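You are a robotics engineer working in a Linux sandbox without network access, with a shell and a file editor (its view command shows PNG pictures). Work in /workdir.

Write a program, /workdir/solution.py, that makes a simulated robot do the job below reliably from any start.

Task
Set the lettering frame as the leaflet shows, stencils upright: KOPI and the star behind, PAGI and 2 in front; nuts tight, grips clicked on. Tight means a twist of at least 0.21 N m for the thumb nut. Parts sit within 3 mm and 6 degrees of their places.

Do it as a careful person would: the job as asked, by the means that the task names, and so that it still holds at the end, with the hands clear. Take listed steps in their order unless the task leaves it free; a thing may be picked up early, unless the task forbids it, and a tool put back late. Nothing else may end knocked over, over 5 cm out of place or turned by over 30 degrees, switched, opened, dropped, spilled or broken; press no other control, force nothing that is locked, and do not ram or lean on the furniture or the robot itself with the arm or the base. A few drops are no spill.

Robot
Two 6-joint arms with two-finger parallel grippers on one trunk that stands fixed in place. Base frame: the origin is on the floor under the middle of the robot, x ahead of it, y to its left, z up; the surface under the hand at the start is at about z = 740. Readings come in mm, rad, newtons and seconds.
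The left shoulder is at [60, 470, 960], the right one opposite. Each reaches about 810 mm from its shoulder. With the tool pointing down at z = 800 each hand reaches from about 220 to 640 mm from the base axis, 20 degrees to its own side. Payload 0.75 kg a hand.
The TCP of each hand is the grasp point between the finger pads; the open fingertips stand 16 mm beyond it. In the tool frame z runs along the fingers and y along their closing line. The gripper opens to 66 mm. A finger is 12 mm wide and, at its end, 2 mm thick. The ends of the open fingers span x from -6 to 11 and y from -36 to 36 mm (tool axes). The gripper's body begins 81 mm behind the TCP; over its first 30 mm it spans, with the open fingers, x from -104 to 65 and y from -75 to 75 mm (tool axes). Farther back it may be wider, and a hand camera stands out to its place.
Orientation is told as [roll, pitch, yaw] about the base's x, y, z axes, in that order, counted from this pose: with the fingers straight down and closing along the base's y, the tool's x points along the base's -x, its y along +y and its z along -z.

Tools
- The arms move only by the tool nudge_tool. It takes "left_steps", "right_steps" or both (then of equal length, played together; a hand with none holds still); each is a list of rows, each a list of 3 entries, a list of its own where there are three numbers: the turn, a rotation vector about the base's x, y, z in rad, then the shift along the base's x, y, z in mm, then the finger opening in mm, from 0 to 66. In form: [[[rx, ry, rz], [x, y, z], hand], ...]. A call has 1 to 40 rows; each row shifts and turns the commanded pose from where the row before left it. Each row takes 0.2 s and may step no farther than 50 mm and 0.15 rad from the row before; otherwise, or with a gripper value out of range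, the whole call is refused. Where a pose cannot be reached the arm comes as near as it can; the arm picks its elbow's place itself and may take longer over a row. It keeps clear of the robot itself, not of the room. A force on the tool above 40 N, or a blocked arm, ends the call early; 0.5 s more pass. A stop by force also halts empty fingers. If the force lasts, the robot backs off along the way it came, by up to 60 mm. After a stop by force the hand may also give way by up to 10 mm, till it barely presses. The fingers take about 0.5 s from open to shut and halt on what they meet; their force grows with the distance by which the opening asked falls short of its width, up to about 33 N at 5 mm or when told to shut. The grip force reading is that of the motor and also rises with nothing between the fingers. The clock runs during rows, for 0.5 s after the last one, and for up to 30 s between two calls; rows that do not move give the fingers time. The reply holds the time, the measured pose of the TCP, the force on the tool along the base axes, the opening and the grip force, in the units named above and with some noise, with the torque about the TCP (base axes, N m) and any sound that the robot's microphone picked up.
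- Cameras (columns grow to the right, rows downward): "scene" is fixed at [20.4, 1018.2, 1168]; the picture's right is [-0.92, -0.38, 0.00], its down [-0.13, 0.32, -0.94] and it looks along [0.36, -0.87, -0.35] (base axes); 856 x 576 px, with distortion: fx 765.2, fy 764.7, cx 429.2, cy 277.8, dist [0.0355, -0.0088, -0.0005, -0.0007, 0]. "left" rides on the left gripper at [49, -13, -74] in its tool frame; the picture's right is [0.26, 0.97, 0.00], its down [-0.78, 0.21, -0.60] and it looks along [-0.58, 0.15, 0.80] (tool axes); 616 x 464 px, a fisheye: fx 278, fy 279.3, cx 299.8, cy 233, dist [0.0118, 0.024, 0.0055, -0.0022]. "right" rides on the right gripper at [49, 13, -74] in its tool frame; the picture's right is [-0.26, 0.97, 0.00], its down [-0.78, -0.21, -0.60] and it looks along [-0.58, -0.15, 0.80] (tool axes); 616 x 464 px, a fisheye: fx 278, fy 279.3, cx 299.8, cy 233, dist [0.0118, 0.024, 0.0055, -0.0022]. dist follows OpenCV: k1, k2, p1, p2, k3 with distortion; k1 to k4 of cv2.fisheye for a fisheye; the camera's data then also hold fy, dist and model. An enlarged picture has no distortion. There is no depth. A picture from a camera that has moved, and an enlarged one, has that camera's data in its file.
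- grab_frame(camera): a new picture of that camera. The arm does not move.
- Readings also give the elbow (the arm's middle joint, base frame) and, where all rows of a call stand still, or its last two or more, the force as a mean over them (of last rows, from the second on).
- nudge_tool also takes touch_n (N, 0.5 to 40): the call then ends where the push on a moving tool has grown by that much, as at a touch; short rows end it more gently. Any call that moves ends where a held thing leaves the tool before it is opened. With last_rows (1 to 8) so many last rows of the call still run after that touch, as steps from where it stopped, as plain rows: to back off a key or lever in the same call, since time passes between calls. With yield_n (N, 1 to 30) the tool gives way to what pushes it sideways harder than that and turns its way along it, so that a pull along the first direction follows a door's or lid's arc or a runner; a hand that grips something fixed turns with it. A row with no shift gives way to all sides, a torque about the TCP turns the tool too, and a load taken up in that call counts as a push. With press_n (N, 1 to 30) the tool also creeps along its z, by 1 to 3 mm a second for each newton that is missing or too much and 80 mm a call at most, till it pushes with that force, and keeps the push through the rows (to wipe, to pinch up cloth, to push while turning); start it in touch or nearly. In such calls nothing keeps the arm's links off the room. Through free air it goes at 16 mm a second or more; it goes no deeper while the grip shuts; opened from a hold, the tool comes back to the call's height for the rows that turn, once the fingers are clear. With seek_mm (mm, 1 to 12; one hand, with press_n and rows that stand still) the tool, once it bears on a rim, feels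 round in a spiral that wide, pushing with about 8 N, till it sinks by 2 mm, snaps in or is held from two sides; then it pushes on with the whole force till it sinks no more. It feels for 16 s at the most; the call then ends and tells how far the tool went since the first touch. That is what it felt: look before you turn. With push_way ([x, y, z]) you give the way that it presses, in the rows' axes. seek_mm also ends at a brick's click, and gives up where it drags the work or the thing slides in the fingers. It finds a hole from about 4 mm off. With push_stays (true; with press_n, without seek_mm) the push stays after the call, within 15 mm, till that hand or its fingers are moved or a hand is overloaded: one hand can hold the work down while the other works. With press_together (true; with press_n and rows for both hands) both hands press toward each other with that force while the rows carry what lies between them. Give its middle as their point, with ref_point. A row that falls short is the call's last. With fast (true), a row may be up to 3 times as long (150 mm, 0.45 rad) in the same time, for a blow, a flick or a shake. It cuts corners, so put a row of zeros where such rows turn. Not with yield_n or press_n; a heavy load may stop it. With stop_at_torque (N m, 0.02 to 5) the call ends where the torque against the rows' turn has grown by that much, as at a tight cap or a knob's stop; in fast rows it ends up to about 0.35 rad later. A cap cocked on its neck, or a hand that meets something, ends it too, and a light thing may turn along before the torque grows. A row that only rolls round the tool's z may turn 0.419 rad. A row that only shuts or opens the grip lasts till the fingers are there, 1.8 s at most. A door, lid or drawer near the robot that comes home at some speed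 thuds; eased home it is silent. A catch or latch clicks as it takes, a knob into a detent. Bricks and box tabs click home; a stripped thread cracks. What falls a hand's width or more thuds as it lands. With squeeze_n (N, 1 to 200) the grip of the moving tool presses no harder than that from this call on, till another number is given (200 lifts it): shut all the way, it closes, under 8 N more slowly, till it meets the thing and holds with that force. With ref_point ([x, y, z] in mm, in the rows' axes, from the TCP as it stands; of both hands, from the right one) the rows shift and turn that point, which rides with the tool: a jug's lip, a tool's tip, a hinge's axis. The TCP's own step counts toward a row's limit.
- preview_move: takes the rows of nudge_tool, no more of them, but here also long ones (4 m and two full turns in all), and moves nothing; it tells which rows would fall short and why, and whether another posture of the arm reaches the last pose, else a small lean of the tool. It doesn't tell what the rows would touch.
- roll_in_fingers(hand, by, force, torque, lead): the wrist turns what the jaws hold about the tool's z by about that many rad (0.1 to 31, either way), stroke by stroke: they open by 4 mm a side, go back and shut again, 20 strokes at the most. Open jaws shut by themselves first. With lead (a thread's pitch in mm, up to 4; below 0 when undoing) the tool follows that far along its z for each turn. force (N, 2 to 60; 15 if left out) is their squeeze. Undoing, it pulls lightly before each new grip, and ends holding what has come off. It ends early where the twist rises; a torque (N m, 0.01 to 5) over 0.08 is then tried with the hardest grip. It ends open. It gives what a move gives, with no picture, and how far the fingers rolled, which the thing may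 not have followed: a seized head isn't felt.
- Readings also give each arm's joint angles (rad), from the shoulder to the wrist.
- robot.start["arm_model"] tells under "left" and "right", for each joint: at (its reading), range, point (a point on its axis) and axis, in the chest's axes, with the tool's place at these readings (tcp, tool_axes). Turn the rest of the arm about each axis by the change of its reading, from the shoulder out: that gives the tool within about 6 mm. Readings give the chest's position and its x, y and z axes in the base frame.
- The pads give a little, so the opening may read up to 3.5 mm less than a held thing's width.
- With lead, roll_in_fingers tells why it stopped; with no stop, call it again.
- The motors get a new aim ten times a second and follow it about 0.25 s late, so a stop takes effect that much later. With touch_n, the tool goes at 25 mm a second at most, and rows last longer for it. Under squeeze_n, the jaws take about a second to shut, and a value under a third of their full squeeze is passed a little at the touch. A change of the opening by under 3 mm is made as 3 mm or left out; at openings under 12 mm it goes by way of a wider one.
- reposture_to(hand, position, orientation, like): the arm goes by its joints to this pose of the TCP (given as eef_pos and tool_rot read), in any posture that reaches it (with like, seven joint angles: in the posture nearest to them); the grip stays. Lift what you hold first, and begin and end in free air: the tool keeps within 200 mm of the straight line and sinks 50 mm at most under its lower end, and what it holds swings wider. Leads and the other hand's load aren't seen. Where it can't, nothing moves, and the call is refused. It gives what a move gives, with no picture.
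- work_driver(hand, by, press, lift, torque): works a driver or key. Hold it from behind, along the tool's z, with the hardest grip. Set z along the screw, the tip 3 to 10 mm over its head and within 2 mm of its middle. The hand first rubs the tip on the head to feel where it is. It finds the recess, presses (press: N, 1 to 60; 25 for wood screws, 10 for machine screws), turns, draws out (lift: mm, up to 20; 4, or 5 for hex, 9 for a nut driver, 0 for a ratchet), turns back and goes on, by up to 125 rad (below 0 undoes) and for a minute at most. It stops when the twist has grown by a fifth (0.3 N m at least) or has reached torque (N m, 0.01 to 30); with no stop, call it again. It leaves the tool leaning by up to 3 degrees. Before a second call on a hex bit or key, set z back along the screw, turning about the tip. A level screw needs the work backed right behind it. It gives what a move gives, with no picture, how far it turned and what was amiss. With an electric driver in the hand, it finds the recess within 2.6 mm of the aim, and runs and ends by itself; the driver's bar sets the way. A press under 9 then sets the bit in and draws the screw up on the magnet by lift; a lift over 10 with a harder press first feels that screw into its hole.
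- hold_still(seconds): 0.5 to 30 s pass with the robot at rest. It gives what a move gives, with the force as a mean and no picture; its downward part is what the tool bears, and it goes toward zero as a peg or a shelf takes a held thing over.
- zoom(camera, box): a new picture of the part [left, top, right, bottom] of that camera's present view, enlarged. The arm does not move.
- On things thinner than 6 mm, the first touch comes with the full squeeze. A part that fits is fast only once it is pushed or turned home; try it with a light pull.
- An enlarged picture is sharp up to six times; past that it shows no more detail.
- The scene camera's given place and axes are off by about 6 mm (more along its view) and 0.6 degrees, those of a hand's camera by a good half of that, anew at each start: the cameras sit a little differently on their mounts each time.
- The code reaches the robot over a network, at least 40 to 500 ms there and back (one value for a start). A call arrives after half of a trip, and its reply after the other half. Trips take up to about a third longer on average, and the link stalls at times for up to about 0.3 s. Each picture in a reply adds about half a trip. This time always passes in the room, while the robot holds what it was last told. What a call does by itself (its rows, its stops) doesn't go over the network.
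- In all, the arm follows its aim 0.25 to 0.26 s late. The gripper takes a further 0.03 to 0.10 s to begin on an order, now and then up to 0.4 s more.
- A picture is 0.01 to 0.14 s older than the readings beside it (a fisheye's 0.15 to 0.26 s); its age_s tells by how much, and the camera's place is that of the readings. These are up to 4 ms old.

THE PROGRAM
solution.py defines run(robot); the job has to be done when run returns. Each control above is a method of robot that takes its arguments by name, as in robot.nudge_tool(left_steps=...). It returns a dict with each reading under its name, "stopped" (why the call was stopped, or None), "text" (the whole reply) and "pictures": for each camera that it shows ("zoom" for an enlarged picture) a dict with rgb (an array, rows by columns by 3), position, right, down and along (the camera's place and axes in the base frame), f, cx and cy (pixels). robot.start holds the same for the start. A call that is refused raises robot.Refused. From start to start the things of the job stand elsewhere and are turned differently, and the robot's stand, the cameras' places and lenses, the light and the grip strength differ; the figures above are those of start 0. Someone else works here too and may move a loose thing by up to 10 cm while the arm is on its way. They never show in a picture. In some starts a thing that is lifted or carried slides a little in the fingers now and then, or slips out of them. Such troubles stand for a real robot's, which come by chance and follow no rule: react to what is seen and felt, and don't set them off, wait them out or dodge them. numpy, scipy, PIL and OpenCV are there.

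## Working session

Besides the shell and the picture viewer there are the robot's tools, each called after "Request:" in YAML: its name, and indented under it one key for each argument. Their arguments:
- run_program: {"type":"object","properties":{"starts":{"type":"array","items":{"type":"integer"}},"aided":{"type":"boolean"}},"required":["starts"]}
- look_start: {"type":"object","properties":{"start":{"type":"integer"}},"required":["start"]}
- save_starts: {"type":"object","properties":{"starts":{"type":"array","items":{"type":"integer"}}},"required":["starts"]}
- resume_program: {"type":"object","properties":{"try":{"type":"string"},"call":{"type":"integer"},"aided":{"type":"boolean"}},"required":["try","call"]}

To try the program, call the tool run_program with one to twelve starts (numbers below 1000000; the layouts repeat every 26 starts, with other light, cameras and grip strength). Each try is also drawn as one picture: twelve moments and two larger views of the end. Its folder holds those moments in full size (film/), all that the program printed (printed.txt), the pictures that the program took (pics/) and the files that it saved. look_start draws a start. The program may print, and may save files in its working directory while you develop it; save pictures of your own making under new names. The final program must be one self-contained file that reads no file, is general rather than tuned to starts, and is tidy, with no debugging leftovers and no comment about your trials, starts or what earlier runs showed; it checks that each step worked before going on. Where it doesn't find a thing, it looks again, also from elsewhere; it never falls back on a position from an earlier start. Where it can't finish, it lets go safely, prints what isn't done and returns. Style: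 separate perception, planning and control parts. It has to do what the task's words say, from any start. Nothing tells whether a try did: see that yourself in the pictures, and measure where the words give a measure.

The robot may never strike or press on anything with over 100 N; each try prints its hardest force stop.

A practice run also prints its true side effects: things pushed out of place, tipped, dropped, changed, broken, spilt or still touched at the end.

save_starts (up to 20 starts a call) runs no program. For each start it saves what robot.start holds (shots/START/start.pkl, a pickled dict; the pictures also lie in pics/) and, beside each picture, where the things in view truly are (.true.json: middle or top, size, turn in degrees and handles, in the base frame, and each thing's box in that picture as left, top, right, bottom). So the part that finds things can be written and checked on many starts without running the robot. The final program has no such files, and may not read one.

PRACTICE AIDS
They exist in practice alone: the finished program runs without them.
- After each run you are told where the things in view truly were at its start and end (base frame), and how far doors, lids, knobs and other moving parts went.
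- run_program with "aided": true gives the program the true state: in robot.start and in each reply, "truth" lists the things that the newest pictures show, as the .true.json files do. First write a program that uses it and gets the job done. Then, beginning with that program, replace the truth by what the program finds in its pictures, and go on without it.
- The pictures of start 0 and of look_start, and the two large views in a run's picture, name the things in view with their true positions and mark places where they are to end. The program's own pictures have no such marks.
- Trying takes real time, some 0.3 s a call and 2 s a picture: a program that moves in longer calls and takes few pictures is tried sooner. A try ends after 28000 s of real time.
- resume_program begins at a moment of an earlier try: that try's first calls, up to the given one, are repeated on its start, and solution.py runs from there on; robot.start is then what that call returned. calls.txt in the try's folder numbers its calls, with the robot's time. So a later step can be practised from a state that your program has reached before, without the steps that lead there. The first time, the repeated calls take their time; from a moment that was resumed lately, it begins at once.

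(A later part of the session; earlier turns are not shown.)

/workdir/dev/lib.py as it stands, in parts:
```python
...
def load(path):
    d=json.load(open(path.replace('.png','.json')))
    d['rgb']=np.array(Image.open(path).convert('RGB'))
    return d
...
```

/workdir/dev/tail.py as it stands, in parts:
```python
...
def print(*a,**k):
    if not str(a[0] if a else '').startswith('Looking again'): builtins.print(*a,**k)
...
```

```bash
cd /workdir && sed -n 1,76p runs/044_start34/said.txt | cut -c1-170
```

```text
  [4] left NOT PLACED 0.43 30 1 [-0.8  0.1 -0.2] [0.  0.1 0. ]
  [5] left NOT PLACED 0.57 29 2 [-0.9  0.4  0.7] [ 0.  -0.  -0.1]
  [7] right NOT PLACED 0.23 35 1 [0.8 0.2 0.2] [-0.  -0.2 -0.1]
  found [('I', [418, -199, 760], 0), ('*', [576, -285, 760], 0), ('I', [508, -134, 760], 0), ('P', [348, -130, 760], 0), ('7', [495, -277, 760], 0), ('P', [608, -132, 760
  found [('plate', [518, 445, 767], 0)] of ['plate']
  found [('grip', [348, 149, 765], 84), ('grip', [340, -353, 760], 178)] of ['grip', 'grip']
  found [('nut', [297, -22, 751], 28), ('nut', [392, 239, 760], 0), ('nut', [368, 328, 760], 0), ('nut', [335, 267, 763], 0)] of ['nut', 'nut', 'nut', 'nut']
DONE finding the frame and the parts
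CHECKPOINT s1 t 40.6
shortfall 67.98011076237049
pick nut [391.9 239.2 760.1] left 27.5 [-68   0   0] skew 0 cost 3.3 last True t 40.6
  seen 0.82 [-0.4 -0.4  0.6] view 14
  miss [-0.7  0.1 -2. ] opening 26.7 grip force 33.1
  grip 0.79 [ 1.3 -0.5 -2.1] [-0.1 -2.9 -0.2] view 15 False 0.2 9 [ 0.2 -0.  -0.1]
  place [422.  324.  760.1] [ 0 -3  0] hover miss [-0.2  0.1 -0.8] end miss [ 2.6 -1.5  3.1] [-4.9  2.7 12.5]
  place [422.  324.  760.1] [ 0 -3 -1] hover miss [-0.2  0.1 -0.8] end miss [ 2.8 -1.4  3.2] [ 4.  -2.2  9.9]
  place [422.  324.  760.1] [ 0 -2 -1] hover miss [-0.2  0.1 -0.8] end miss [ 0.9 -0.5  3.3] [ 6.3 -3.5  2.6]
  place [422.  324.  760.1] [ 0 -2 -1] hover miss [-0.2  0.1 -0.8] end miss [ 0.7 -0.4  3.2] [ 4.2 -1.4  9.5]
  place [422.  324.  760.1] [ 0 -2 -1] hover miss [-0.2  0.1 -0.8] end miss [ 0.5 -0.3  3.2] [ 7.9 -3.   8.7]
  lies 0.79 [ 0.5 -0.3  6.1]
pick grip [348.1 148.9 765.3] left 27.5 [-131   32    0] skew 0 cost 8.6 last False t 75.8
  seen 0.79 [ 1.8 -2.   0.4] view 17
  miss [ 0.4 -0.7 -0. ] opening 26.3 grip force 33.4
  grip 0.64 [ 1.7 -0.1 -2.4] [0.2 0.9 0.2] view 18 True 1.0 229 [ 2.7 -0.4  1.4]
  place [375. 198. 772.] [-135  -52    0] hover miss [ 0.2  0.2 -0.3] end miss [-0.1  0.6  1.5] [-2.9  3.5  6.1]
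  place [375. 198. 772.] [-135  -51    0] hover miss [ 0.2  0.2 -0.3] end miss [ 0.8 -1.7  1.6] [-2.5  5.1  6.1]
  place [375. 198. 772.] [-135  -52    1] hover miss [ 0.2  0.2 -0.3] end miss [ 0.4 -1.5  1.6] [ 2.6 -6.   4. ]
  place [375. 198. 772.] [-135  -52    1] hover miss [ 0.2  0.2 -0.3] end miss [-0.4  0.2  1.5] [ 3.5 -5.5 -0.6]
  lies 0.67 [1.7 0.6 0.3]
pick grip [376.7 198.6 772.3] left 27.5 [45  0  0] skew 0 cost 3.6 last True t 97.7
  seen 0.66 [ 0.3 -0.5  0.7] view 20
  miss [ 0.   0.7 -0. ] opening 26.3 grip force 33.4
  grip 0.74 [ 1.1  0.1 -2.1] [-0.2  0.9 -0.1] view 21 True 0.75 39 [-0.1  0.  -0.1]
  place [362. 218. 772.] [0 1 0] hover miss [-0.7  0.6 -1. ] end miss [0.3 0.9 3. ] [-5.   7.  13.5]
  place [362. 218. 772.] [0 1 0] hover miss [-0.7  0.6 -1. ] end miss [ 1.1 -0.3  2.8] [-5.9  6.6 12.6]
  place [362. 218. 772.] [0 1 0] hover miss [-0.7  0.6 -1. ] end miss [ 1.3 -0.8  2.9] [-1.1  3.  12.7]
  place [362. 218. 772.] [ 0  1 -1] hover miss [-0.7  0.6 -1. ] end miss [ 1.3 -0.6  2.9] [ 2.4  0.2 14.2]
  place [362. 218. 772.] [ 0  2 -1] hover miss [-0.7  0.6 -1. ] end miss [ 1.1 -0.5  3. ] [ 2.2 -0.3 11.5]
  lies 0.54 [ 0.8 -1.2  0.1]
pick nut [297.1 -22.3 750.5] right 27.5 [-4  4  9] skew 0 cost 4.8 last True t 120.7
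  seen 0.71 [ 1.7  2.6 -0.3] view 23
  miss [-0.2  0.4  0.2] opening 27.4 grip force 32.9
  grip 0.75 [-2.  -0.1  2.3] [ 0.2  0.3 -0.2] view 24 True 0.84 54 [-0.8 -0.2 -0.5]
  place [569.  -87.  760.1] [-120  -22    0] hover miss [-0.3 -0.  -0.3] end miss [0.2 1.1 1.9] [-7.9 -4.8  2.3]
  place [569.  -87.  760.1] [-120  -22    0] hover miss [-0.3 -0.  -0.3] end miss [-0.8  0.9 -1.3] [-3.1 -1.5  0.6]
  [25] right ok 0.95 77 28 [ 0.9 -0.2 -2.3] [-0.5 -0.7 -0.5]
  lies 0.8 [0.4 0.2 0.7]
  dragged [-14.2  -7.3  -0.   -0.    0.   -0.3] [11.9 -6.  -5.2] 30.0
  dragged [-5.3 -3.9 -0.   0.   0.  -1.9] [11.4 -3.3 -5.3] 29.8
  dragged [ 2.  -1.1 -0.  -0.   0.  -1.4] [ 9.8 -1.6 -3.2] 30.0
  frame [-0.7  2.9  0.   0.   0.   1.8]
DONE bringing the frame within reach
CHECKPOINT s2 t 167.8
pick * [ 576.3 -285.   760. ] right 40.0 [175 -23   0] skew 0 cost 5.1 last True t 167.8
  [28] right NOT PLACED 1.0 36 3 [-1.1 -2.6  0.1] [-0.  -0.  -0.3]
  seen 0.71 [ 2.7  1.5 -1.9] view 28
  sign * [ 4.8 71.2] * [ 4.8 71.2 94.2]
  miss [0.7 0.8 1.5] opening 39.2 grip force 33.1
  [29] right NOT PLACED 0.41 52 2 [0.4 0.6 0.4] [ 0.1  0.  -0. ]
  grip 0.86 [2.  0.  3.5] [-1.5 -0.3  1. ] view 29 False 0.41 52 [0.4 0.6 0.4]
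  place [515.5  31.  768. ] [179 -23  -1] hover miss [0.6 0.7 0.3] end miss [ 1.4 -0.2  0.2] [ 5.6  7.2 -1.5]
  sign * [ 5.6 74.2] * [  5.6  74.2 101.5]
  seated * 0.84 [ 0.2  0.4 -1.3] [-0.2 -0.7 -0.6] slide [-35.3   5.6   1.9] view 30
pick I [ 507.7 -133.9  760. ] right 52.0 [-95 -38   0] skew 0 cost 6.3 last True t 188.1
  seen 0.21 [0. 0. 0.] view 31
TROUBLE set_stencil the part is not where it was t 198.0
  found [('I', [531, -153, 760], 0)] of ['I']
pick I [ 420.1 -198.1  759.3] right 52.0 [-95 -38   1] skew 0 cost 6.3 last True t 215.0
  seen 0.79 [-1.1  2.7 -0.5] view 35
  sign I [23.6 23.6] I [ 23.6  23.6 106.5]
  miss [ 0.9 -0.5 -0.3] opening 50.8 grip force 33.0
  [36] right NOT PLACED 0.4 77 2 [ 0.4 -0.1  0.5] [ 0.   0.  -0.1]
  grip 0.72 [ 0.3 -0.1  1.5] [-0.1 -2.1 -0.3] view 36 False 0.4 77 [ 0.4 -0.1  0.5]
  place [517.5  73.7 768. ] [-93 -40   0] hover miss [ 0.9 -0.3  0.4] end miss [0.7 0.3 0.3] [ 1.4 -1.4  7.1]
  [37] right ok 0.77 163 44 [ 0.2 -0.3 -2.2] [-0.4 -0.3 -0.1]
  sign I [3.6 3.6] I [ 3.6  3.6 93. ]
```

```bash
cd /workdir && cat dev/show.py; grep -n "NOT PLACED\|\] \(left\|right\) ok\|TROUBLE\|CHECK\|review" runs/044_start34/said.txt | cut -c1-130 | sed -n 22,120p
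```

```text
exec(open('/workdir/dev/lib.py').read())
import argparse
p=argparse.ArgumentParser();p.add_argument('run');p.add_argument('idx',type=int,nargs='+');p.add_argument('-k',type=float,default=1);p.add_argument('-n',type=int,default=3);p.add_argument('-f',default='dev/a.png');p.add_argument('-r',action='store_true');p.add_argument('-c',type=int,nargs=4)
a=p.parse_args();show(a.run,a.idx,a.k,a.n,a.f,not a.r,a.c)
138:  [58] right NOT PLACED 0.6 36 17 [ 0.2 -0.7  0.5] [-0.1 -0.2 -0.2]
141:  [59] right NOT PLACED 0.63 64 9 [-0.3  0.5 -0.4] [0.  0.1 0. ]
153:  [62] left NOT PLACED 0.37 58 11 [ 0.2  0.  -0.3] [ 0.1 -0.1  0. ]
157:CHECKPOINT s3 t 448.5
166:TROUBLE set_stencil the stencil has not sunk into its pocket t 471.7
173:  [70] right NOT PLACED 0.62 57 5 [-0.4 -0.1  0.3] [-0.1  0.1 -0.1]
183:  [73] right NOT PLACED 0.62 66 7 [-0.4  0.3  0.4] [ 0.1  0.1 -0.1]
190:TROUBLE set_stencil the stencil has not sunk into its pocket t 521.1
205:TROUBLE set_stencil the stencil has not sunk into its pocket t 553.6
210:  [82] left NOT PLACED 0.44 55 3 [ 0.3  0.  -0.4] [0. 0. 0.]
236:CHECKPOINT s4 t 637.4
237:  [93] left ok 0.71 112 26 [ 0.2 -0.1  0.2] [-0.1 -0.1 -0. ]
238:  review * [75, 74]
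240:  review I [96, 84]
242:  review P [64, 85]
244:  review O [79, 92]
246:  review K [50, 76]
248:  review 2 [60, 78]
250:  review I [90, 64]
252:  review G [63, 88]
254:  review A [80, 89]
256:  review P [46, 41]
259:  [94] left NOT PLACED 0.24 31 10 [ 0.2  0.4 -0.4] [ 0.2 -0.2 -0. ]
263:  [95] left NOT PLACED 0.32 30 0 [-0.   0.  -0.1] [ 0. -0. -0.]
270:  [96] left NOT PLACED 0.41 41 1 [0.1 0.  0.1] [-0.  -0.1  0. ]
273:TROUBLE set_stencil the stencil has not sunk into its pocket t 674.1
274:  [98] left NOT PLACED 0.64 130 13 [ 0.2 -0.1  0.2] [-0.1 -0.2  0. ]
276:  [100] left NOT PLACED 0.58 52 9 [-0.4  0.1 -0.1] [0.1 0.1 0. ]
280:  [101] left NOT PLACED 0.56 30 0 [-0.1 -0.  -0. ] [ 0.  0. -0.]
284:  [102] left NOT PLACED 0.47 31 6 [-0.5  0.1 -0.3] [0.  0.1 0. ]
287:  [103] left NOT PLACED 0.46 29 1 [-0.2  0.   0. ] [0.  0.1 0. ]
296:TROUBLE set_stencil the part is not where it was put t 728.4
297:  [108] left NOT PLACED 0.54 43 2 [ 0.  -0.   0.1] [-0.1 -0.   0.1]
298:  [109] left NOT PLACED 0.52 97 2 [-0.2  0.  -0.1] [ 0.   0.1 -0. ]
301:  [110] left ok 0.82 108 34 [-0.6  0.8 -0.8] [0.2 0.  0. ]
319:  [117] left NOT PLACED 0.84 32 2 [ 0.2 -0.  -0.2] [-0.  -0.1 -0. ]
326:CHECKPOINT s5 t 783.7
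328:  [120] right NOT PLACED 0.51 38 2 [0.2 0.  0.1] [ 0.1 -0.  -0.1]
330:TROUBLE set_nut the part is not where it was t 790.3
334:  [125] right NOT PLACED 0.68 39 9 [0.2 0.6 0.6] [ 0.2 -0.  -0. ]
337:  [126] right NOT PLACED 0.34 47 2 [ 0.4  0.1 -0. ] [ 0.  -0.1 -0.1]
338:TROUBLE set_nut the frame is not where it was t 830.6
341:TROUBLE set_nut the part is not where it was t 848.2
342:  [131] left NOT PLACED 0.62 168 33 [ 0.7 -0.1  0.9] [-0.  -0.4  0. ]
343:  [133] left NOT PLACED 0.62 138 3 [ 0.3 -0.5 -0.3] [-0.1  0.1 -0.1]
344:  [134] left NOT PLACED 0.48 40 4 [-0.4 -1.2 -0. ] [-0.1  0.1 -0.1]
345:  [135] left NOT PLACED 0.51 42 1 [0.  0.1 0.1] [-0.1  0.   0. ]
346:  [137] right NOT PLACED 0.25 61 14 [-0.   0.8 -0. ] [0.  0.2 0.1]
359:TROUBLE set_nut the hand was stopped t 918.4
371:TROUBLE set_nut the hand was stopped t 947.8
383:TROUBLE set_nut the hand was stopped t 976.9
427:  [161] right NOT PLACED 0.43 61 7 [-0.   0.1  0.3] [0.1 0.  0. ]
428:  [162] right NOT PLACED 0.44 82 2 [0.1 0.1 0.3] [ 0.1 -0.   0. ]
429:  [163] right NOT PLACED 0.64 179 10 [0.5 0.3 1. ] [ 0.3 -0.1  0. ]
440:  [168] left NOT PLACED 0.5 50 3 [ 0.6  0.2 -0.1] [-0.  -0.1 -0. ]
460:  [172] left NOT PLACED 0.58 26 2 [0.1 0.1 0.2] [-0. -0. -0.]
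526:CHECKPOINT s6 t 1934.1
528:  [188] right NOT PLACED 0.42 69 2 [-0.   0.   0.2] [ 0.1  0.  -0. ]
535:  [189] right NOT PLACED 0.61 70 3 [ 0.  -0.1  0. ] [ 0. -0. -0.]
550:  [191] right NOT PLACED 0.41 60 13 [-0.1 -0.   0.2] [ 0.1 -0.   0.1]
551:  [192] right NOT PLACED 0.62 114 3 [0.1 0.  0.3] [ 0.1 -0.   0. ]
552:  [193] right ok 0.72 211 31 [0.9 0.4 1.3] [ 0.4 -0.3 -0.2]
555:  [194] left NOT PLACED 0.6 46 4 [-0.  -0.   0.2] [-0.  -0.1 -0. ]
593:  [198] right NOT PLACED 0.54 102 2 [ 0.  -0.   0.1] [ 0. -0.  0.]
609:  [201] right NOT PLACED 0.32 37 3 [ 0.1 -0.  -0.1] [-0. -0. -0.]
610:TROUBLE tighten the frame is not where it was t 2129.1
612:  [203] right NOT PLACED 0.27 30 5 [ 0.1 -0.   0. ] [ 0. -0. -0.]
613:TROUBLE tighten the frame is not where it was t 2142.2
615:  [205] right NOT PLACED 0.26 29 4 [ 0.1 -0.   0. ] [ 0. -0. -0.]
616:TROUBLE tighten the frame is not where it was t 2155.4
617:  [208] left ok 0.94 240 31 [ 1.  -1.   1.6] [-0.1 -0.3 -0.3]
618:  [214] right ok 0.71 172 46 [2.2 2.1 2.3] [ 0.4 -0.8  0. ]
619:  [216] right NOT PLACED 0.33 30 1 [-0.1  0.2 -0. ] [0.  0.1 0. ]
621:  [221] right NOT PLACED 0.28 40 2 [-0.   0.   0.2] [0. 0. 0.]
622:TROUBLE tighten the frame is not where it was t 2203.0
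624:  [223] right NOT PLACED 0.48 57 4 [ 0.1 -0.   0.1] [-0. -0. -0.]
629:  [224] right NOT PLACED 0.5 68 2 [0.1 0.  0.2] [ 0. -0. -0.]
632:  [226] left NOT PLACED 0.71 49 8 [-0.3  0.1  0.2] [0.1 0.1 0. ]
654:  [230] right NOT PLACED 0.5 71 2 [ 0.  -0.   0.1] [ 0. -0. -0.]
661:TROUBLE tighten the frame is not where it was t 2319.7
663:  [235] right NOT PLACED 0.42 59 1 [ 0.  -0.   0.1] [ 0.1  0.  -0. ]
667:  [236] right NOT PLACED 0.59 80 2 [0.1 0.  0.3] [ 0.1 -0.1 -0. ]
670:  [238] left NOT PLACED 0.42 28 2 [-0.2  0.1  0.2] [0.1 0.1 0. ]
686:  [242] right NOT PLACED 0.47 75 1 [ 0.  -0.   0.1] [ 0.  -0.1 -0. ]
693:CHECKPOINT s7 t 2417.5
709:TROUBLE set_grip the part is not where it was t 2458.0
746:CHECKPOINT s8 t 2540.8
753:CHECKPOINT s9 t 2565.9
```

```bash
cd /workdir && python3 dev/show.py 044_start34 0 4 7 29 48 62 -k 1 -n 3 && cat src/b_models.py | sed -n 1,180p
```

```text
# =====================================================================================
# Part models
# =====================================================================================

UNKNOWN, BOARD, TABLE, METAL, GREY, GREY_SIDE, BLUE, WOOD, RED, BLACK, FINGER, BORE = range(12)
# How each paint looks under white light: log brightness, log red / blue, log red / green.
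LOOKS = np.array([[np.nan] * 3, [4.75, 0.34, 0.12], [4.45, -0.05, -0.12], [4.95, 0, 0], [5.2, 0.05, 0.01],
                  [4.75, 0.05, 0.01], [3.75, -0.88, -0.42], [4.55, 0.55, 0.3], [4.3, 1.15, 1.05],
                  [3.85, -0.02, -0.01], [3.65, 0, 0], [3.1, -0.02, -0.01]])

TABLE_Z, BOARD_Z = 740.0, 752.0
FRAME_TOP, LEDGE, EAR_TOP = 13.0, 6.0, 10.5           # above the board
STUD_X, STUD_Y, STUD_TOP = 66.0, 132.0, 44.5
PIN_Y, PIN_TOP = 172.0, 22.5
ROW_X, PITCH = 39.0, 44.45
PLATE_Z = 27.0                                        # the plate's middle when it lies on the stencils
NUT_START, NUT_Z = 47.3, 40.0                         # a nut's middle at the thread's start, and on the plate
LEAD, FLAT = 1.25, np.pi / 4                          # the thread's pitch; the turn from one flat of a nut to the next
KNOB_Z = EAR_TOP + 20
BOARD_X, BOARD_Y = (-195.0, 135.0), (-450.0, 450.0)   # in the frame's axes
TABLE_EDGE, WORK_Y = -235.0, (-545.0, 510.0)          # beyond these the table is not cleared for the job


def frame_shape():
    """Origin under the frame's middle; x points from the FRONT label to the back row."""
    solids = []
    for s in (1, -1):
        solids += [box((-90, 90), (s * 109.5, s * 150), (0, FRAME_TOP), METAL, UNKNOWN, 2),
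                   box((s * 65.5, s * 90), (-113, 113), (0, FRAME_TOP), METAL, UNKNOWN, 2),
                   box((-20, 20), (s * 149, s * 190), (0, EAR_TOP), METAL, UNKNOWN, 0.6),
                   box((s * 60, s * 66), (-110, 110), (0, LEDGE), METAL, UNKNOWN),
                   lathe([(4, EAR_TOP), (4, PIN_TOP - 3), (2, PIN_TOP)], UNKNOWN, centre=(0, s * PIN_Y), facets=8)]
        solids += [lathe([(4.2, FRAME_TOP), (4.2, STUD_TOP)], UNKNOWN, centre=(t * STUD_X, s * STUD_Y), facets=8)
                   for t in (1, -1)]
        solids += [box((-66, 66), (s * y - 1.5, s * y + 1.5), (0, FRAME_TOP), METAL, UNKNOWN, (0, 1.4))
                   for y in (PITCH / 2, PITCH * 1.5)]
    solids += [box((-12.5, 12.5), (-113, 113), (0, FRAME_TOP), METAL, UNKNOWN, 2),
               box((-18, 18), (-110, 110), (0, LEDGE), METAL, UNKNOWN),
               box((-85, -71), (-45, 45), (FRAME_TOP, FRAME_TOP + 0.2), RED)]
    return Shape(solids, 5.0)


def bench_shape():
    """The board and the table under it, in the frame's axes."""
    return Shape([box(BOARD_X, BOARD_Y, (TABLE_Z - BOARD_Z, 0), BOARD),
                  box((TABLE_EDGE, 330), (-800, 700), (-40, TABLE_Z - BOARD_Z), TABLE, UNKNOWN)], 4.0)


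def stencil_shape():
    """Origin at the middle; x points to the top of the letter."""
    solids = [box((-21.6, 21.6), (-15.6, 15.6), (-8, -4.7), BLUE)]
    for s in (1, -1):
        solids += [box((s * 21.5, s * 26), (-20, 20), (-6, 8), GREY, GREY_SIDE),
                   box((-26, 26), (s * 15.5, s * 20), (-6, 8), GREY, GREY_SIDE)]
    return Shape(solids, 4.0)


def plate_shape():
    """Origin at the middle; the axes are the frame's when the plate is on."""
    solids = [box((-16.5, 16.5), (-107, 107), (-4.3, 5), WOOD)]
    for s in (1, -1):
        solids += [box((-90, 90), (s * 106, s * 150), (-4.3, 5), WOOD),
                   box((s * 61.5, s * 90), (-107, 107), (-4.3, 5), WOOD)]
        solids += [lathe([(5.7, 4), (5.7, 5.1)], BORE, centre=(t * STUD_X, s * STUD_Y), facets=8) for t in (1, -1)]
    return Shape(solids, 5.0)


def nut_shape():
    """Origin at the middle, hub down; flats face x and y."""
    return Shape([lathe([(14.85, -2.6), (14.85, 8)], BLACK, facets=8), lathe([(9, -8), (9, -2)], BLACK),
                  lathe([(4.7, -8.1), (4.7, 8.1)], BORE, facets=12)], 2.0)


def knob_shape():
    """A lifting grip: origin at the middle, socket down."""
    return Shape([lathe([(11, -20), (11, -7.5)], RED, facets=24),
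                  lathe([(11, -8), (14, 4), (14, 15), (10, 20)], RED, facets=24)], 2.2)


SIGNS, SYMMETRIC = "KOPI*AG2R7", "OI"
# The stencils' floors from above, in cells of 1.5 mm, in the order of SIGNS.
SIGN_PICTURES = """
................... ................... ................... ................... ...................
..+++++....+++++... ................... ..+++++++++++...... ........+++........ ...................
.######+..######+.. ....+++++++++++.... .+############+.... .......+###+....... ...................
.######+..######... ...#############... .###############+.. .......+###+....... ...................
.######+.+######... ..###############.. .################.. .......#####....... .........+.........
.######+.######+... .+#######+#######+. .+######++#######+. .......#####....... ........+#+........
.######+.######.... .+######...######+. .#######...######+. .......#####....... ........+#+........
.######++#####+.... .+######...######+. .#######...#######. .......#####....... ........###........
.######+######+.... .+######...######+. .#######...#######. .......#####....... .......+###+.......
.#############..... .+######...######+. .#######...######+. .......#####....... .......#####.......
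.############+..... .#######...#######. .#######+++######+. .......#####....... ++###############++
.############+..... .#######...#######. .################+. .......#####....... .+###############+.
.#############..... .#######...#######. .###############+.. .......#####....... ...+###########+...
.#############..... .#######...#######. .##############+... .......#####....... ....+#########+....
.#############+.... .#######...#######. .########+++++..... .......#####....... .....+#######+.....
.######++######.... .+######...######+. .#######........... .......#####....... .....+#######+.....
.######+.######.... .+######...######+. .#######........... .......#####....... .....#########.....
.######+.######+... .+######...######+. .#######........... .......#####....... ....+####+####+....
.######+.+######... .+######...######+. .+######........... .......#####....... ....+##+...+##+....
.######+..######... .+#######+#######+. .+######........... .......#####....... ....++.......++....
.+#####+..+#####+.. ..###############.. .+######........... .......#####....... ....+.........+....
.++++++...+#####+.. ...#############... .+++++++........... .......+###+....... ...................
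.+++++++...#####+.. ....+++++++++++.... ..++++++........... .......+###+....... ...................
................... ................... ................... ........+++........ ...................
................... ................... ................... ................... ...................

................... ................... ................... ................... ...................
.....+++++++++..... ......+++++........ .......++++........ ..+++++++++++...... ..+++++++++++++++..
....###########.... ...++#########+.... ....+#########+.... .+#############+... ..###############+.
....###########.... ..+#############... ...#############... .###############+.. ..###############+.
....###########.... ..##############+.. ..+##############.. .################+. ..###############+.
....###########.... .+######+++######.. ..#######+#######+. .#######+++######+. ..++++++++#######+.
...+#####+#####+... .#######...######+. .+######...######+. .#######...######+. ..........#######..
...+#####+#####+... .#######...######+. .+######...######+. .#######...######+. .........#######+..
...+#####.#####+... .#######...+#####+. .+######...######+. .#######...######+. ........+#######...
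...######.######... .#######........... .+######...######+. .#######+++######+. ........#######+...
...######.######... .#######..+++++++.. .....++...+######.. .###############+.. .......+######+....
...######.######... .#######.########+. .........+######+.. .##############+... .......#######.....
...#####+.+#####... .#######.########+. .........#######... .##############+... ......#######+.....
..+#####+.+#####+.. .#######.+#######+. ........#######.... .#######++#######.. ......#######......
..+#####+.+#####+.. .#######..+######+. ......+#######..... .#######..+######+. .....#######+......
..+#####...#####+.. .#######...######+. .....+#######...... .#######..+######+. .....#######.......
..+######+######+.. .#######...######+. ....+######+....... .#######..+######+. ....+######+.......
..###############.. .#######...######+. ...+######+........ .+######..+######+. ....#######........
..###############.. .+######...######+. ..+######+......... .+######..+######+. ...+#######........
..###############.. .+######++#######+. ..#######++++###+.. .+######..+######+. ...+######+........
..#####+...+#####.. ..++++++++#######+. ..###############+. .+######..+#####++. ...+++###+.........
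..+++++.....+++++.. ...+++++++##+++#++. ..+++++++++######+. ..++++++..+####+++. ....++++++.........
..+++++.....+++++.. ....+++####+...#++. ..+++++++++++###+.. ..++++++..+####++.. ...+++++++.........
................... ................... ................... ................... ...................
................... ................... ................... ................... ..#................
"""
GLYPHS = dict(zip(SIGNS, (np.array([[".+#".index(mark) / 2 for mark in line.split()[k]] for line in block.splitlines()])
                          for block in SIGN_PICTURES.strip().split("\n\n") for k in range(5))))

PAD = np.array([3.4, 0, 11.0])       # the point of the pads that a grip is centred on, in the tool's axes
# Cross-sections of a finger: z, then its corners in x and y. The pad lies in the plane y = 0.
FINGER_LAYERS = [(16, [(-1.6, 0.1), (8.4, 0.1), (8.1, 2), (-1.6, 2)]),
                 (-20, [(-14.4, 3.5), (13, 2), (15.5, 17.5), (-19, 17)]),
                 (-40, [(-30, 2), (25, 2), (25, 25), (-30, 25)]),
                 (-78, [(-28, 3), (20, 3), (20, 27), (-28, 27)])]


def finger_shape(s, layers):
    """The finger on the tool's side s of y."""
    rings = [[(x, s * y, z) for x, y in corners] for z, corners in layers]
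    return Shape([Solid(a + b, FINGER) for a, b in zip(rings, rings[1:])], 0.6, 17)


FRAME, BENCH, STENCIL, PLATE, NUT, KNOB = (frame_shape(), bench_shape(), stencil_shape(), plate_shape(),
                                           nut_shape(), knob_shape())
STUD_RIMS = [(3.0, STUD_TOP), (3.8, STUD_TOP - 1.4)]      # radius and height of the edges round a post's tip
PIN_RIMS = [(1.8, PIN_TOP), (4.2, PIN_TOP - 3.7)]
STENCIL_WALLS = Shape(STENCIL.solids[1:])
FINGERTIPS = {s: finger_shape(s, FINGER_LAYERS[:2]) for s in (1, -1)}
FINGER_ROOTS = {s: finger_shape(s, FINGER_LAYERS[1:]) for s in (1, -1)}
PALM = Shape([box((-45, 30), (-80, 80), (-110, -72), FINGER)], 20.0)


def hand_bodies(tool, opening):
    """What a hand's camera sees of the hand; the two fingertips come first."""
    return [Body(shapes[s], tool @ pose((0, s * opening / 2, 0)))
            for shapes in (FINGERTIPS, FINGER_ROOTS) for s in (1, -1)] + [Body(PALM, tool)]


# The rest of the hand, in the tool's axes: rail and motor, camera, and the bracket opposite it.
HAND_BLOCKS = [box((-30, 30), (-75, 75), (-115, -78), FINGER), box((-36, 36), (-45, 45), (-230, -110), FINGER),
               box((25, 65), (-36, 36), (-125, -81), FINGER), box((-104, -25), (-30, 30), (-140, -90), FINGER)]
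# The slats that the plate lies on at first, in its axes.
SLATS = Shape([box((-90, 90), (s * 105, s * 150), (-13, -4), UNKNOWN) for s in (1, -1)], 200)
# The end of the board where the stencils lie at first, in the frame's axes.
STENCILS_PLACE = Shape([box(BOARD_X, (BOARD_Y[0], -235), (0, 5), UNKNOWN)], 200)
# Room that is kept free: the robot's stand, and in the frame's axes the leaflet and the table's right end.
STAND = Shape([box((0, 182), (-620, 620), (770, 836), UNKNOWN)], 200)
SURROUNDS = Shape([Solid([(x, y, z) for y in (-350, 350) for x, z in ((148, -12), (300, 250), (450, 250), (450, -12))],
                         UNKNOWN), box((-150, 200), (-800, WORK_Y[0] - 15), (-12, 60), UNKNOWN)], 200)
```

View /workdir/dev/a.png

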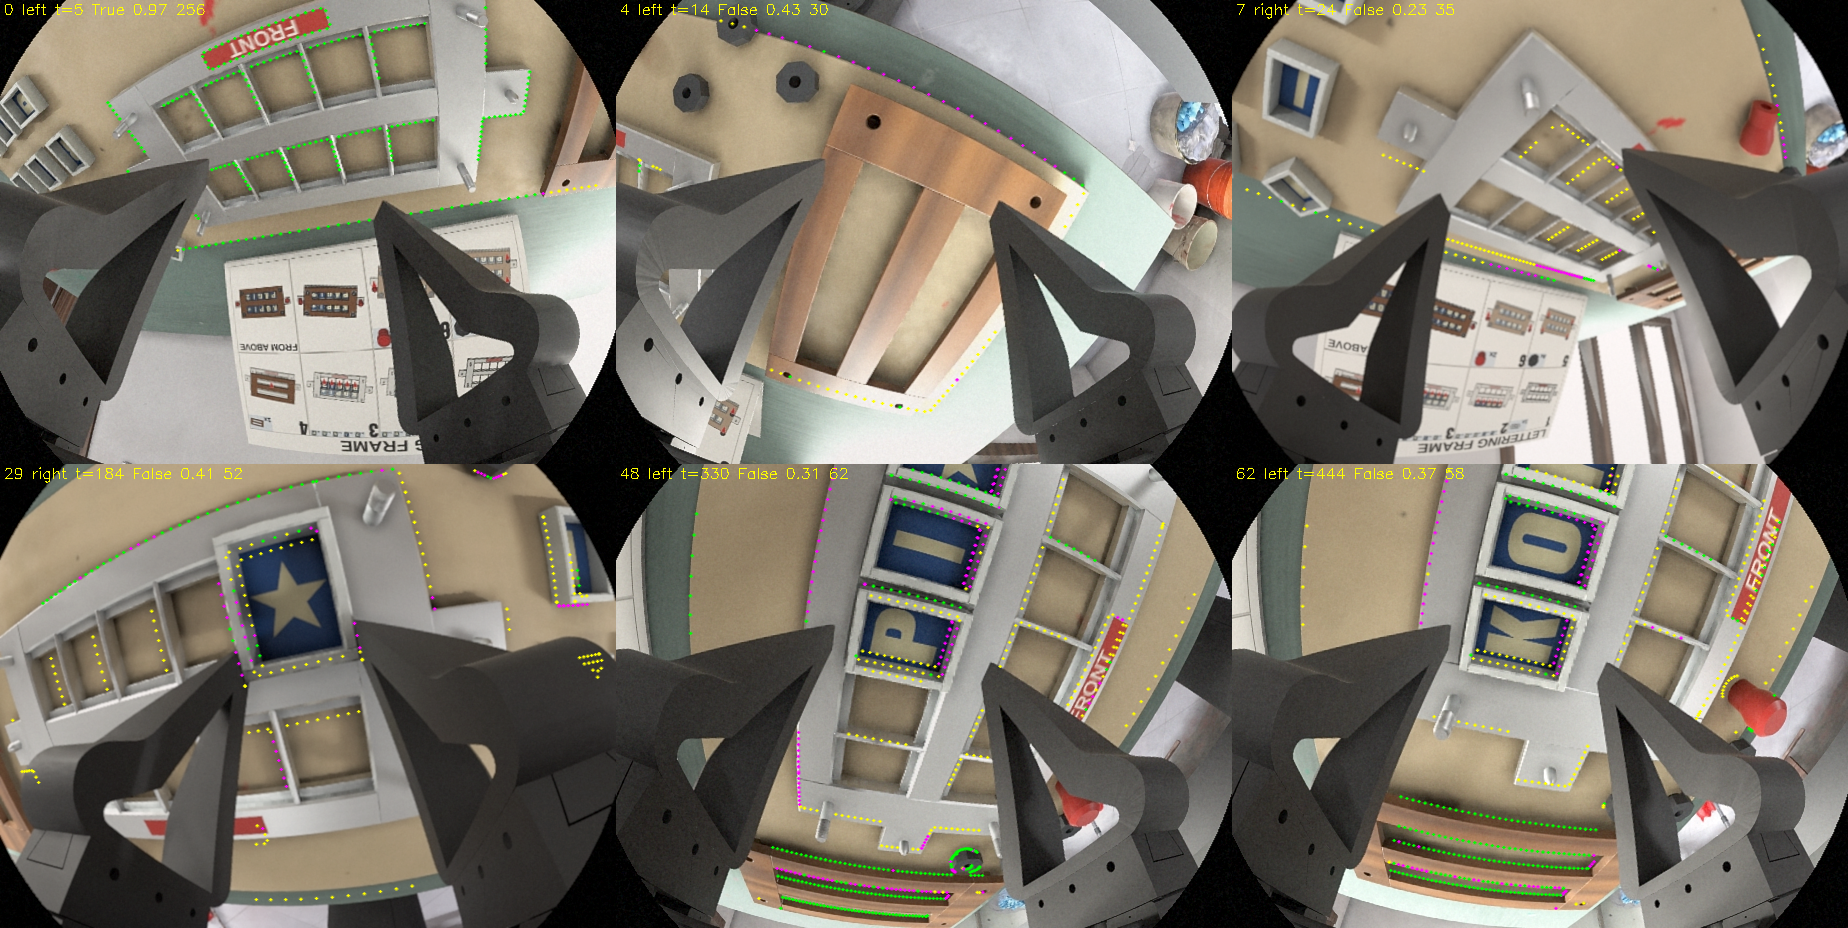

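```bash
cd /workdir && head -12 runs/044_start34/calls.txt | cut -c1-120; ls runs/044_start34/pics | head -4; cat runs/044_start34/pics/$(ls runs/044_start34/pics | grep json | sed -n 8p) | cut -c1-600; ls -d runs/04[0-4]* runs/03[5-9]*
```

```text
1 3.0 s nudge_tool
2 5.1 s nudge_tool
3 5.2 s grab_frame
4 6.9 s nudge_tool
5 7.0 s grab_frame
6 9.9 s nudge_tool
7 9.9 s grab_frame
8 12.0 s nudge_tool
9 12.0 s grab_frame
10 14.2 s nudge_tool
11 14.3 s grab_frame
12 16.5 s nudge_tool
000_left.json
000_left.png
000_right.json
000_right.png
{"position": [335.5, 384.2, 953.6], "right": [-0.3518, 0.9293, 0.1125], "down": [0.8763, 0.2846, 0.3886], "along": [0.3291, 0.2353, -0.9145], "f": 278.0, "cx": 299.8, "cy": 233.0, "fy": 279.3, "dist": [0.0118, 0.024, 0.0055, -0.0022], "model": "fisheye", "age_s": 0.234}
runs/035_start55
runs/035_start58
runs/035_start64
runs/035_start66
runs/036_start55
runs/037_start55
runs/038_start15
runs/038_start16
runs/038_start17
runs/038_start8
runs/039_start17
runs/040_start17
runs/041_start17
runs/042_start17
runs/043_start17
runs/044_start22
runs/044_start23
runs/044_start34
runs/044_start43
```

```bash
cd /workdir && cat > dev/lat.py <<'E'
import glob,re,json,pickle,numpy as np,sys
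for r in sorted(glob.glob('/workdir/runs/0[2-9]*')):
    try:
        C=[l.split() for l in open(r+'/calls.txt')]
        T=[(float(c[1]),c[3]) for c in C]
        d=[b[0]-a[0] for a,b in zip(T,T[1:]) if b[1]=='grab_frame' and a[1]=='nudge_tool']
        ages=[json.load(open(f)).get('age_s',0) for f in glob.glob(r+'/pics/*.json') if 'zoom' not in f and 'true' not in f and 'scene' not in f]
        L=pickle.load(open(r+'/log.pkl','rb'));V=L['V']
        if len(V)<60: continue
        big=[v for v in V if v['count'] and v['count']/max(v['share'],.01)>100]
        print(r[-12:],'gap %.2f'%np.mean(d),'age %.2f-%.2f'%(np.percentile(ages,5),np.percentile(ages,95)),'views',len(big),'unplaced %.2f'%np.mean([not v['placed'] for v in big]),'share %.2f'%np.median([v['share'] for v in big]),'chi %.0f'%np.median([v['chi'] for v in big]))
    except Exception as e: pass
E
python3 dev/lat.py
```

```text
/038_start15 gap 0.33 age 0.18-0.22 views 82 unplaced 0.00 share 0.95 chi 1
/038_start16 gap 0.08 age 0.20-0.26 views 73 unplaced 0.07 share 0.90 chi 7
/038_start17 gap 0.22 age 0.20-0.26 views 86 unplaced 0.00 share 0.97 chi 1
s/038_start8 gap 0.31 age 0.17-0.20 views 128 unplaced 0.02 share 0.90 chi 1
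/044_start22 gap 0.39 age 0.16-0.25 views 46 unplaced 0.13 share 0.98 chi 1
/044_start23 gap 0.24 age 0.20-0.23 views 34 unplaced 0.00 share 0.98 chi 1
/044_start34 gap 0.07 age 0.21-0.25 views 164 unplaced 0.24 share 0.84 chi 7
/044_start43 gap 0.28 age 0.18-0.24 views 49 unplaced 0.02 share 0.96 chi 1
```

```bash
cd /workdir && for s in 22 23 43; do echo == $s; awk '/CHECKPOINT s5/{f=1} f' runs/044_start$s/said.txt | grep -v "  tap\|  post\|  grip\|  seen" | cut -c1-175 | awk '/stroke/{n++; if(n>3)next} !/stroke/{n=0} {print}' | head -42; done
```

```text
== 22
CHECKPOINT s5 t 601.5
pick nut [313.9  73.9 760.3] left 27.5 [-129   28   -1] skew 0 cost 5.0 last True t 601.5
  [77] left NOT PLACED 0.97 28 1 [-0.1  0.1 -0.1] [ 0.  0. -0.]
  miss [-0.7  0.  -1.2] opening 27.0 grip force 27.6
  BLOCKED? 1 [ 3.8 -2.  13.2] [-5.6  6.5 -0.1]
  BLOCKED? 2 [-1.   1.8 -7.4] [ 0.9 -2.  -2.7]
  BLOCKED? 3 [ 1.7 -1.7  9.3] [-3.4  4.8 -1.5]
TROUBLE set_nut the hand was stopped t 627.6
pick nut [420.1 369.8 761.4] left 27.5 [-82  38   0] skew 0 cost 5.4 last True t 640.8
  miss [-0.2  0.6 -1.6] opening 26.9 grip force 26.9
  nut turned [ 0.4  0.7 -0.1] [ 5.6 -6.2 -3.4] felt [-1.   1.3  0.6]
swing left -40 90
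  sighted [75.7 51.2] [ 0.   0.6  0.4 -0.  -0.1  0.1] change [-0.6  1.   0. ] view 82 True slide [-0.1 -0.7  0. ]
  FELL SHORT [-7.5 -3.5  0.2 -0.3 -0.4 49.4]
  stroke  -0  41 w26.9 h47.00 miss [-7.5 -3.5  0.4] felt [-0.3  0.5] F [ 12.1 -12.3  -3.7] Mz 0.00 t 683.3
  nut seen [82.4 53.1 81.9 51.6 83.8 55.1] [-0.3  1.3  0.6 -0.4 -0.8 -0.3] view 83 slide [ 0.4 -1.3 -0.3]
swing left -40 90
  sighted [77.5 64.3] [-0.1  0.7  0.5  0.  -0.1 -1.3] change [-0.4  1.7  0. ] view 84 True slide [-0.2 -0.9 -0.1]
  FELL SHORT [-6.4 -4.3  0.8 -0.3 -0.1 49.4]
  stroke  -3  43 w26.9 h46.85 miss [-6.4 -4.3  1. ] felt [-0.3  1.1] F [ 8.9 -9.4 -1.3] Mz 0.09 t 704.9
  nut seen [82.1 50.1 82.1 51.1 82.3 50.1] [-0.4  1.3  0.7 -0.6 -1.2  0.5] view 85 slide [ 0.4 -1.3 -0.3]
swing left -40 90
  sighted [73.  54.8] [-0.   0.4  0.4 -0.  -0.1  1. ] change [-0.4  1.2  0. ] view 86 True slide [-0.3 -0.8 -0.1]
  FELL SHORT [-7.  -3.5 -0.4 -0.1 -0.3 49.3]
  stroke  39   1 w26.9 h46.85 miss [-7.  -3.5 -0.4] felt [-0.1  0.5] F [ 0.5 -0.8  8.8] Mz 0.05 t 729.7
  nut seen [81.9 48.3 81.5 49.2 81.8 52.4] [-0.3  1.2  0.5 -0.8 -1.  -0.1] view 87 slide [ 0.5 -1.3 -0.2]
TROUBLE set_nut the nut does not run down t 739.3
pick nut [574.   30.5 798.8] left 27.5 [-41  30   0] skew 0 cost 5.3 last True t 742.6
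  miss [-0.5  0.  -1.4] opening 26.9 grip force 26.7
  FELL SHORT [ -7.7   0.3 -25.9   1.5   1.7  -0.7]
TROUBLE set_nut the hand was stopped t 751.7
  stopped: stopped in row 3 (left hand): the force on the tool passed its limit at 40 N (the readings are from after the stop); the commanded pose is now the measured one
TROUBLE set_nut the hand was stopped on its way t 755.0
  stopped: stopped in row 3 (left hand): the force on the tool passed its limit at 40 N (the readings are from after the stop); the commanded pose is now the measured one
TROUBLE set_nut the hand was stopped on its way t 758.6
  FELL SHORT [ 15.9 -29.3  24.6  -2.2  -3.1  -1.5]
TROUBLE set_nut the hand was stopped on its way t 764.5
  SURPRISE [ -7.    7.9 -17.1   0.8   1.4   0.2]
  stopped: stopped in row 4 (left hand): the force on the tool passed its limit at 40 N (the readings are from after the stop); the commanded pose is now the measured one
  [91] left NOT PLACED 0.12 50 3 [ 0.1 -0.   0.2] [-0.1 -0.1  0.1]
  [92] left NOT PLACED 0.1 36 3 [ 0.1 -0.   0.2] [-0.  -0.1  0. ]
  [93] left NOT PLACED 0.12 43 4 [ 0.2 -0.   0.1] [-0.  -0.1  0.1]
== 23
CHECKPOINT s5 t 513.5
pick nut [292.3 201.7 752.8] left 27.5 [ 6 -1  1] skew 0 cost 4.4 last True t 513.5
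  miss [-0.4  0.9 -1.1] opening 26.9 grip force 31.0
  nut turned [-0.1  0.1 -0.5] [ 14.3 -11.6  -4.3] felt [-1.4  0.5  2.1]
  SURPRISE [ 0.8  0.6 -2.2  0.2  0.4 -5.4]
swing left -40 90
  sighted [73.8 56.5] [-0.1 -0.3  0.3 -0.1 -0.1 -0.8] change [-0.9  0.7  0. ] view 75 True slide [-0.8  0.8  0.1]
  FELL SHORT [-7.1 -3.6 -1.2 -0.1 -0.2 42.9]
  stroke   2  45 w26.9 h47.01 miss [-7.1 -3.6 -1.1] felt [-0.2  0.1] F [ 11.7 -10.4  -3.3] Mz 0.04 t 556.9
  nut seen [85.1 58.7 86.4 56.3 84.8 55.4] [-0.9  0.5  1.1 -0.2 -0.6  1.2] view 76 slide [-0.4  1.2 -0.2]
swing left -40 90
  sighted [76.6 57.9] [-0.1 -0.3  0.4 -0.1 -0.1 -0.3] change [-0.9  0.2  0. ] view 77 True slide [-1.2  1.1 -0.1]
  FELL SHORT [-5.8 -4.4  0.1  0.  -0.1 43.6]
  stroke   2  44 w26.9 h46.86 miss [-5.8 -4.4  0.3] felt [-0.3  0.2] F [ 11.4 -10.1  -3. ] Mz 0.02 t 577.4
  nut seen [86.9 61.8 86.6 60.6 87.3 61.3] [-0.7  0.4  0.7 -0.6 -0.6  0.7] view 78 slide [-0.3  1.5 -0.4]
swing left -40 90
  sighted [77.5 68. ] [-0.  -0.2  0.3 -0.1 -0.1  1.8] change [-0.4 -0.1  0. ] view 79 True slide [-1.1  1.  -0.2]
  FELL SHORT [-5.5 -4.9  1.  -0.4 -0.5 43.3]
  stroke  -1  47 w26.9 h46.69 miss [-5.5 -4.9  1.2] felt [-0.2  0.2] F [ 12.4 -11.8  -2.3] Mz 0.00 t 597.4
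  nut seen [85.2 59.3 84.9 53.6 85.2 58.1] [-0.8  0.3  0.8 -0.7 -0.6 -0.1] view 80 slide [-0.3  1.3 -0.3]
TROUBLE set_nut the nut does not run down t 606.3
pick nut [564.   20.9 798.7] left 27.5 [ 96 -37   0] skew 0 cost 5.6 last True t 609.1
  miss [1.  0.8 1.4] opening 26.9 grip force 31.0
  FELL SHORT [ -9.3  -0.6 -26.6   1.5   1.1  -1.3]
TROUBLE set_nut the hand was stopped t 620.0
  stopped: stopped in row 3 (left hand): the force on the tool passed its limit at 40 N (the readings are from after the stop); the commanded pose is now the measured one
TROUBLE set_nut the hand was stopped on its way t 623.1
  stopped: stopped in row 3 (left hand): the force on the tool passed its limit at 40 N (the readings are from after the stop); the commanded pose is now the measured one
TROUBLE set_nut the hand was stopped on its way t 626.2
  stopped: stopped in row 3 (left hand): the force on the tool passed its limit at 40 N (the readings are from after the stop); the commanded pose is now the measured one
TROUBLE set_nut the hand was stopped on its way t 629.4
  stopped: stopped in row 3 (left hand): the force on the tool passed its limit at 40 N (the readings are from after the stop); the commanded pose is now the measured one
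TROUBLE set_nut the hand was stopped on its way t 632.5
  stopped: stopped in row 3 (left hand): the force on the tool passed its limit at 40 N (the readings are from after the stop); the commanded pose is now the measured one
TROUBLE set_nut the hand was stopped on its way t 635.5
Traceback (most recent call last):
  File "solution.py", line 3206, in run
    try: main(j);print('OK',end=' ')
         ~~~~^^^
  File "solution.py", line 3203, in main
    j.work_through(step);say('DONE',name);checkpoint(j,'s%d'%(k+1));dump()
    ~~~~~~~~~~~~~~^^^^^^
== 43
CHECKPOINT s5 t 533.0
pick nut [349.2 109.2 760.3] right 27.5 [45 30  0] skew 0 cost 4.2 last True t 533.0
  miss [ 0.2 -0.8 -1. ] opening 26.8 grip force 32.9
  nut turned [-0.3  0.1 -0.1] [-2.5 -3.9  3.6] felt [-0.9 -0.9  1.1]
swing right 30 90
  sighted [82.8 79.8] [-0.2 -1.3  0.7  0.6 -0.2  0.4] change [-0.6 -1.4  0. ] view 77 True slide [-27.8   3.8   2. ]
  stroke  -5  94 w26.8 h46.82 miss [-0.5  0.2 -1. ] felt [-0.6 -1.4] F [-8.2 -7.9  4.4] Mz 0.06 t 575.5
  stroke  -0  90 w26.8 h46.50 miss [ 0.  -0.3  0.2] felt [-0.5 -1.2] F [-6.3 -6.   2.6] Mz 0.13 t 585.9
  stroke  -0  91 w27.0 h46.19 miss [-0.2 -0.3  0.9] felt [-0.5 -1.2] F [-8.9 -9.7  5.6] Mz 0.08 t 596.0
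  sighted [77.8 72.3] [-0.1 -1.4  0.7  0.5 -0.4 -0.4] change [-0.8 -1.2  0. ] view 78 True slide [-28.3   3.3   1.7]
  stroke   1  90 w26.8 h45.57 miss [-0.4 -1.1 -0.4] felt [-0.7 -1. ] F [-8.9 -8.8  4.7] Mz 0.12 t 618.3
  stroke   0  90 w26.8 h45.25 miss [ 0.9 -0.7  1.2] felt [-1.1 -1.6] F [-7.4 -9.3  5.8] Mz 0.09 t 628.7
  stroke   0  90 w26.8 h44.94 miss [ 0.7 -1.2  1. ] felt [-1.7 -1.8] F [-8.2 -9.4  5.8] Mz 0.06 t 639.7
  sighted [69.4 67.1] [-0.  -1.2  0.6  0.5 -0.3  0.6] change [-0.6 -0.9  0. ] view 79 True slide [-28.9   2.2   0.9]
  stroke   1  89 w26.8 h44.32 miss [-1.  -1.9  0.5] felt [-0.7 -0.7] F [-8.  -8.7  5.4] Mz 0.10 t 668.5
  stroke   0  90 w26.8 h44.00 miss [ 1.3 -2.3  0.8] felt [-1.8 -1.4] F [-8.7 -9.3  5.6] Mz 0.09 t 679.2
  stroke   0  90 w26.8 h43.69 miss [ 1.3 -1.4  0.9] felt [-2.7 -2.4] F [-6.6 -8.4  4.7] Mz 0.05 t 689.6
  sighted [73.9 68.8] [-0.3 -1.4  0.6  0.6 -0.4  0.9] change [-1.6 -2.2  0. ] view 80 True slide [-30.    0.5  -0.6]
  stroke   1  90 w26.8 h43.07 miss [-0.5 -0.9  0.7] felt [-1.  -1.3] F [-7.6 -7.4  5.3] Mz 0.04 t 714.6
  stroke   0  90 w26.8 h42.76 miss [-0.2 -0.6  1.1] felt [-1.7 -1.6] F [-8.4 -9.   7.3] Mz 0.07 t 725.2
  stroke  -0  90 w26.8 h42.44 miss [ 0.3 -1.   1.1] felt [-2.3 -1.9] F [-7.2 -8.3  5.4] Mz 0.10 t 735.7
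  [81] right NOT PLACED 0.64 87 1 [-0.1  0.  -0.2] [-0.  0. -0.]
  sighted [70.8 67.6] [-2.7 -2.6  0.6  0.6 -0.3 -3.1] change [-0.4 -0.8  0. ] view 81 False slide [-30.    0.5  -0.6]
  stroke   3  87 w27.0 h41.83 miss [ 0.1 -0.2  0.3] felt [-3. -3.] F [-5.1 -6.3  3.6] Mz 0.12 t 759.3
  stroke  -0  91 w26.8 h41.52 miss [-0.  -0.9 -0. ] felt [-3.5 -2.9] F [-7.1 -7.5  4.6] Mz 0.08 t 769.4
  stroke   0  90 w26.8 h41.20 miss [ 0.4 -0.5 -0. ] felt [-4.1 -3.2] F [-8.8 -8.   5.2] Mz 0.11 t 779.9
  sighted [71.5 67.2] [ 0.  -1.3  0.5  0.5 -0.2 -1.4] change [-0.7 -1.   0. ] view 82 True slide [-31.9  -1.3  -1.9]
  dragged [ 1.6  2.2 -0.   0.  -0.  -0. ] [-14.8 -11.4   5.3] 27.0
  sighted [72.5 72.7] [-0.1 -1.3  0.6  0.4 -0.6 41.8] change [-1.   0.1  0. ] view 83 True slide [-28.9   0.4   1.2]
  stroke   4  86 w27.0 h40.59 miss [-1.1 -0.2  0.4] felt [-0.9 -1.1] F [-6.3 -7.4  5.4] Mz 0.09 t 812.5
  stroke   0  90 w26.8 h40.28 miss [ 0.7 -0.7 -0.1] felt [-1.3 -1.3] F [-5.  -6.8  4.6] Mz 0.09 t 823.9
  stroke  -0  22 w26.8 h40.20 miss [0.6 0.4 0.7] felt [-1.2 -1.3] F [ 9.7  7.4 -1.3] Mz 0.06 t 831.9
  nut seen [83.8 59.  83.8 53.7  9.7 16.8] [-0.9 -1.3  0.8  0.4 -0.4  1.1] view 84 slide [-28.7  -0.1   1.1]
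pick nut [357.  157.4 760. ] left 27.5 [-135    0    0] skew 0 cost 3.0 last True t 836.8
  miss [ 0.9  0.5 -0.3] opening 26.8 grip force 33.1
  nut turned [ 0.2  0.3 -0.1] [-4.1  3.1  9. ] felt [-1.1 -0.8  1. ]
swing left 0 180
  sighted [79.8 80.2] [-0.6 -0.7  0.2  0.  -0.   2.3] change [-0.7 -0.8  0. ] view 87 True slide [-29.   -0.6   1.1]
  stroke  17 163 w26.8 h46.58 miss [ 0.1 -0.3  0.9] felt [-0.3 -0.8] F [-1.5  0.8  6.2] Mz 0.03 t 890.6
  stroke  -0 180 w26.8 h45.95 miss [ 0.1 -0.2  1.4] felt [-0.4 -0.8] F [-1.4  1.   5.8] Mz 0.10 t 906.1
  stroke  -0 180 w26.8 h45.33 miss [ 0.4 -0.8 -1.6] felt [-0.4 -0.8] F [ 2.5 -2.   5.8] Mz 0.07 t 922.6
  sighted [78. 75.] [-0.6 -0.9  0.5  0.1  0.2 -1.2] change [0.  0.2 0. ] view 88 True slide [-29.2  -0.3   1.2]
```

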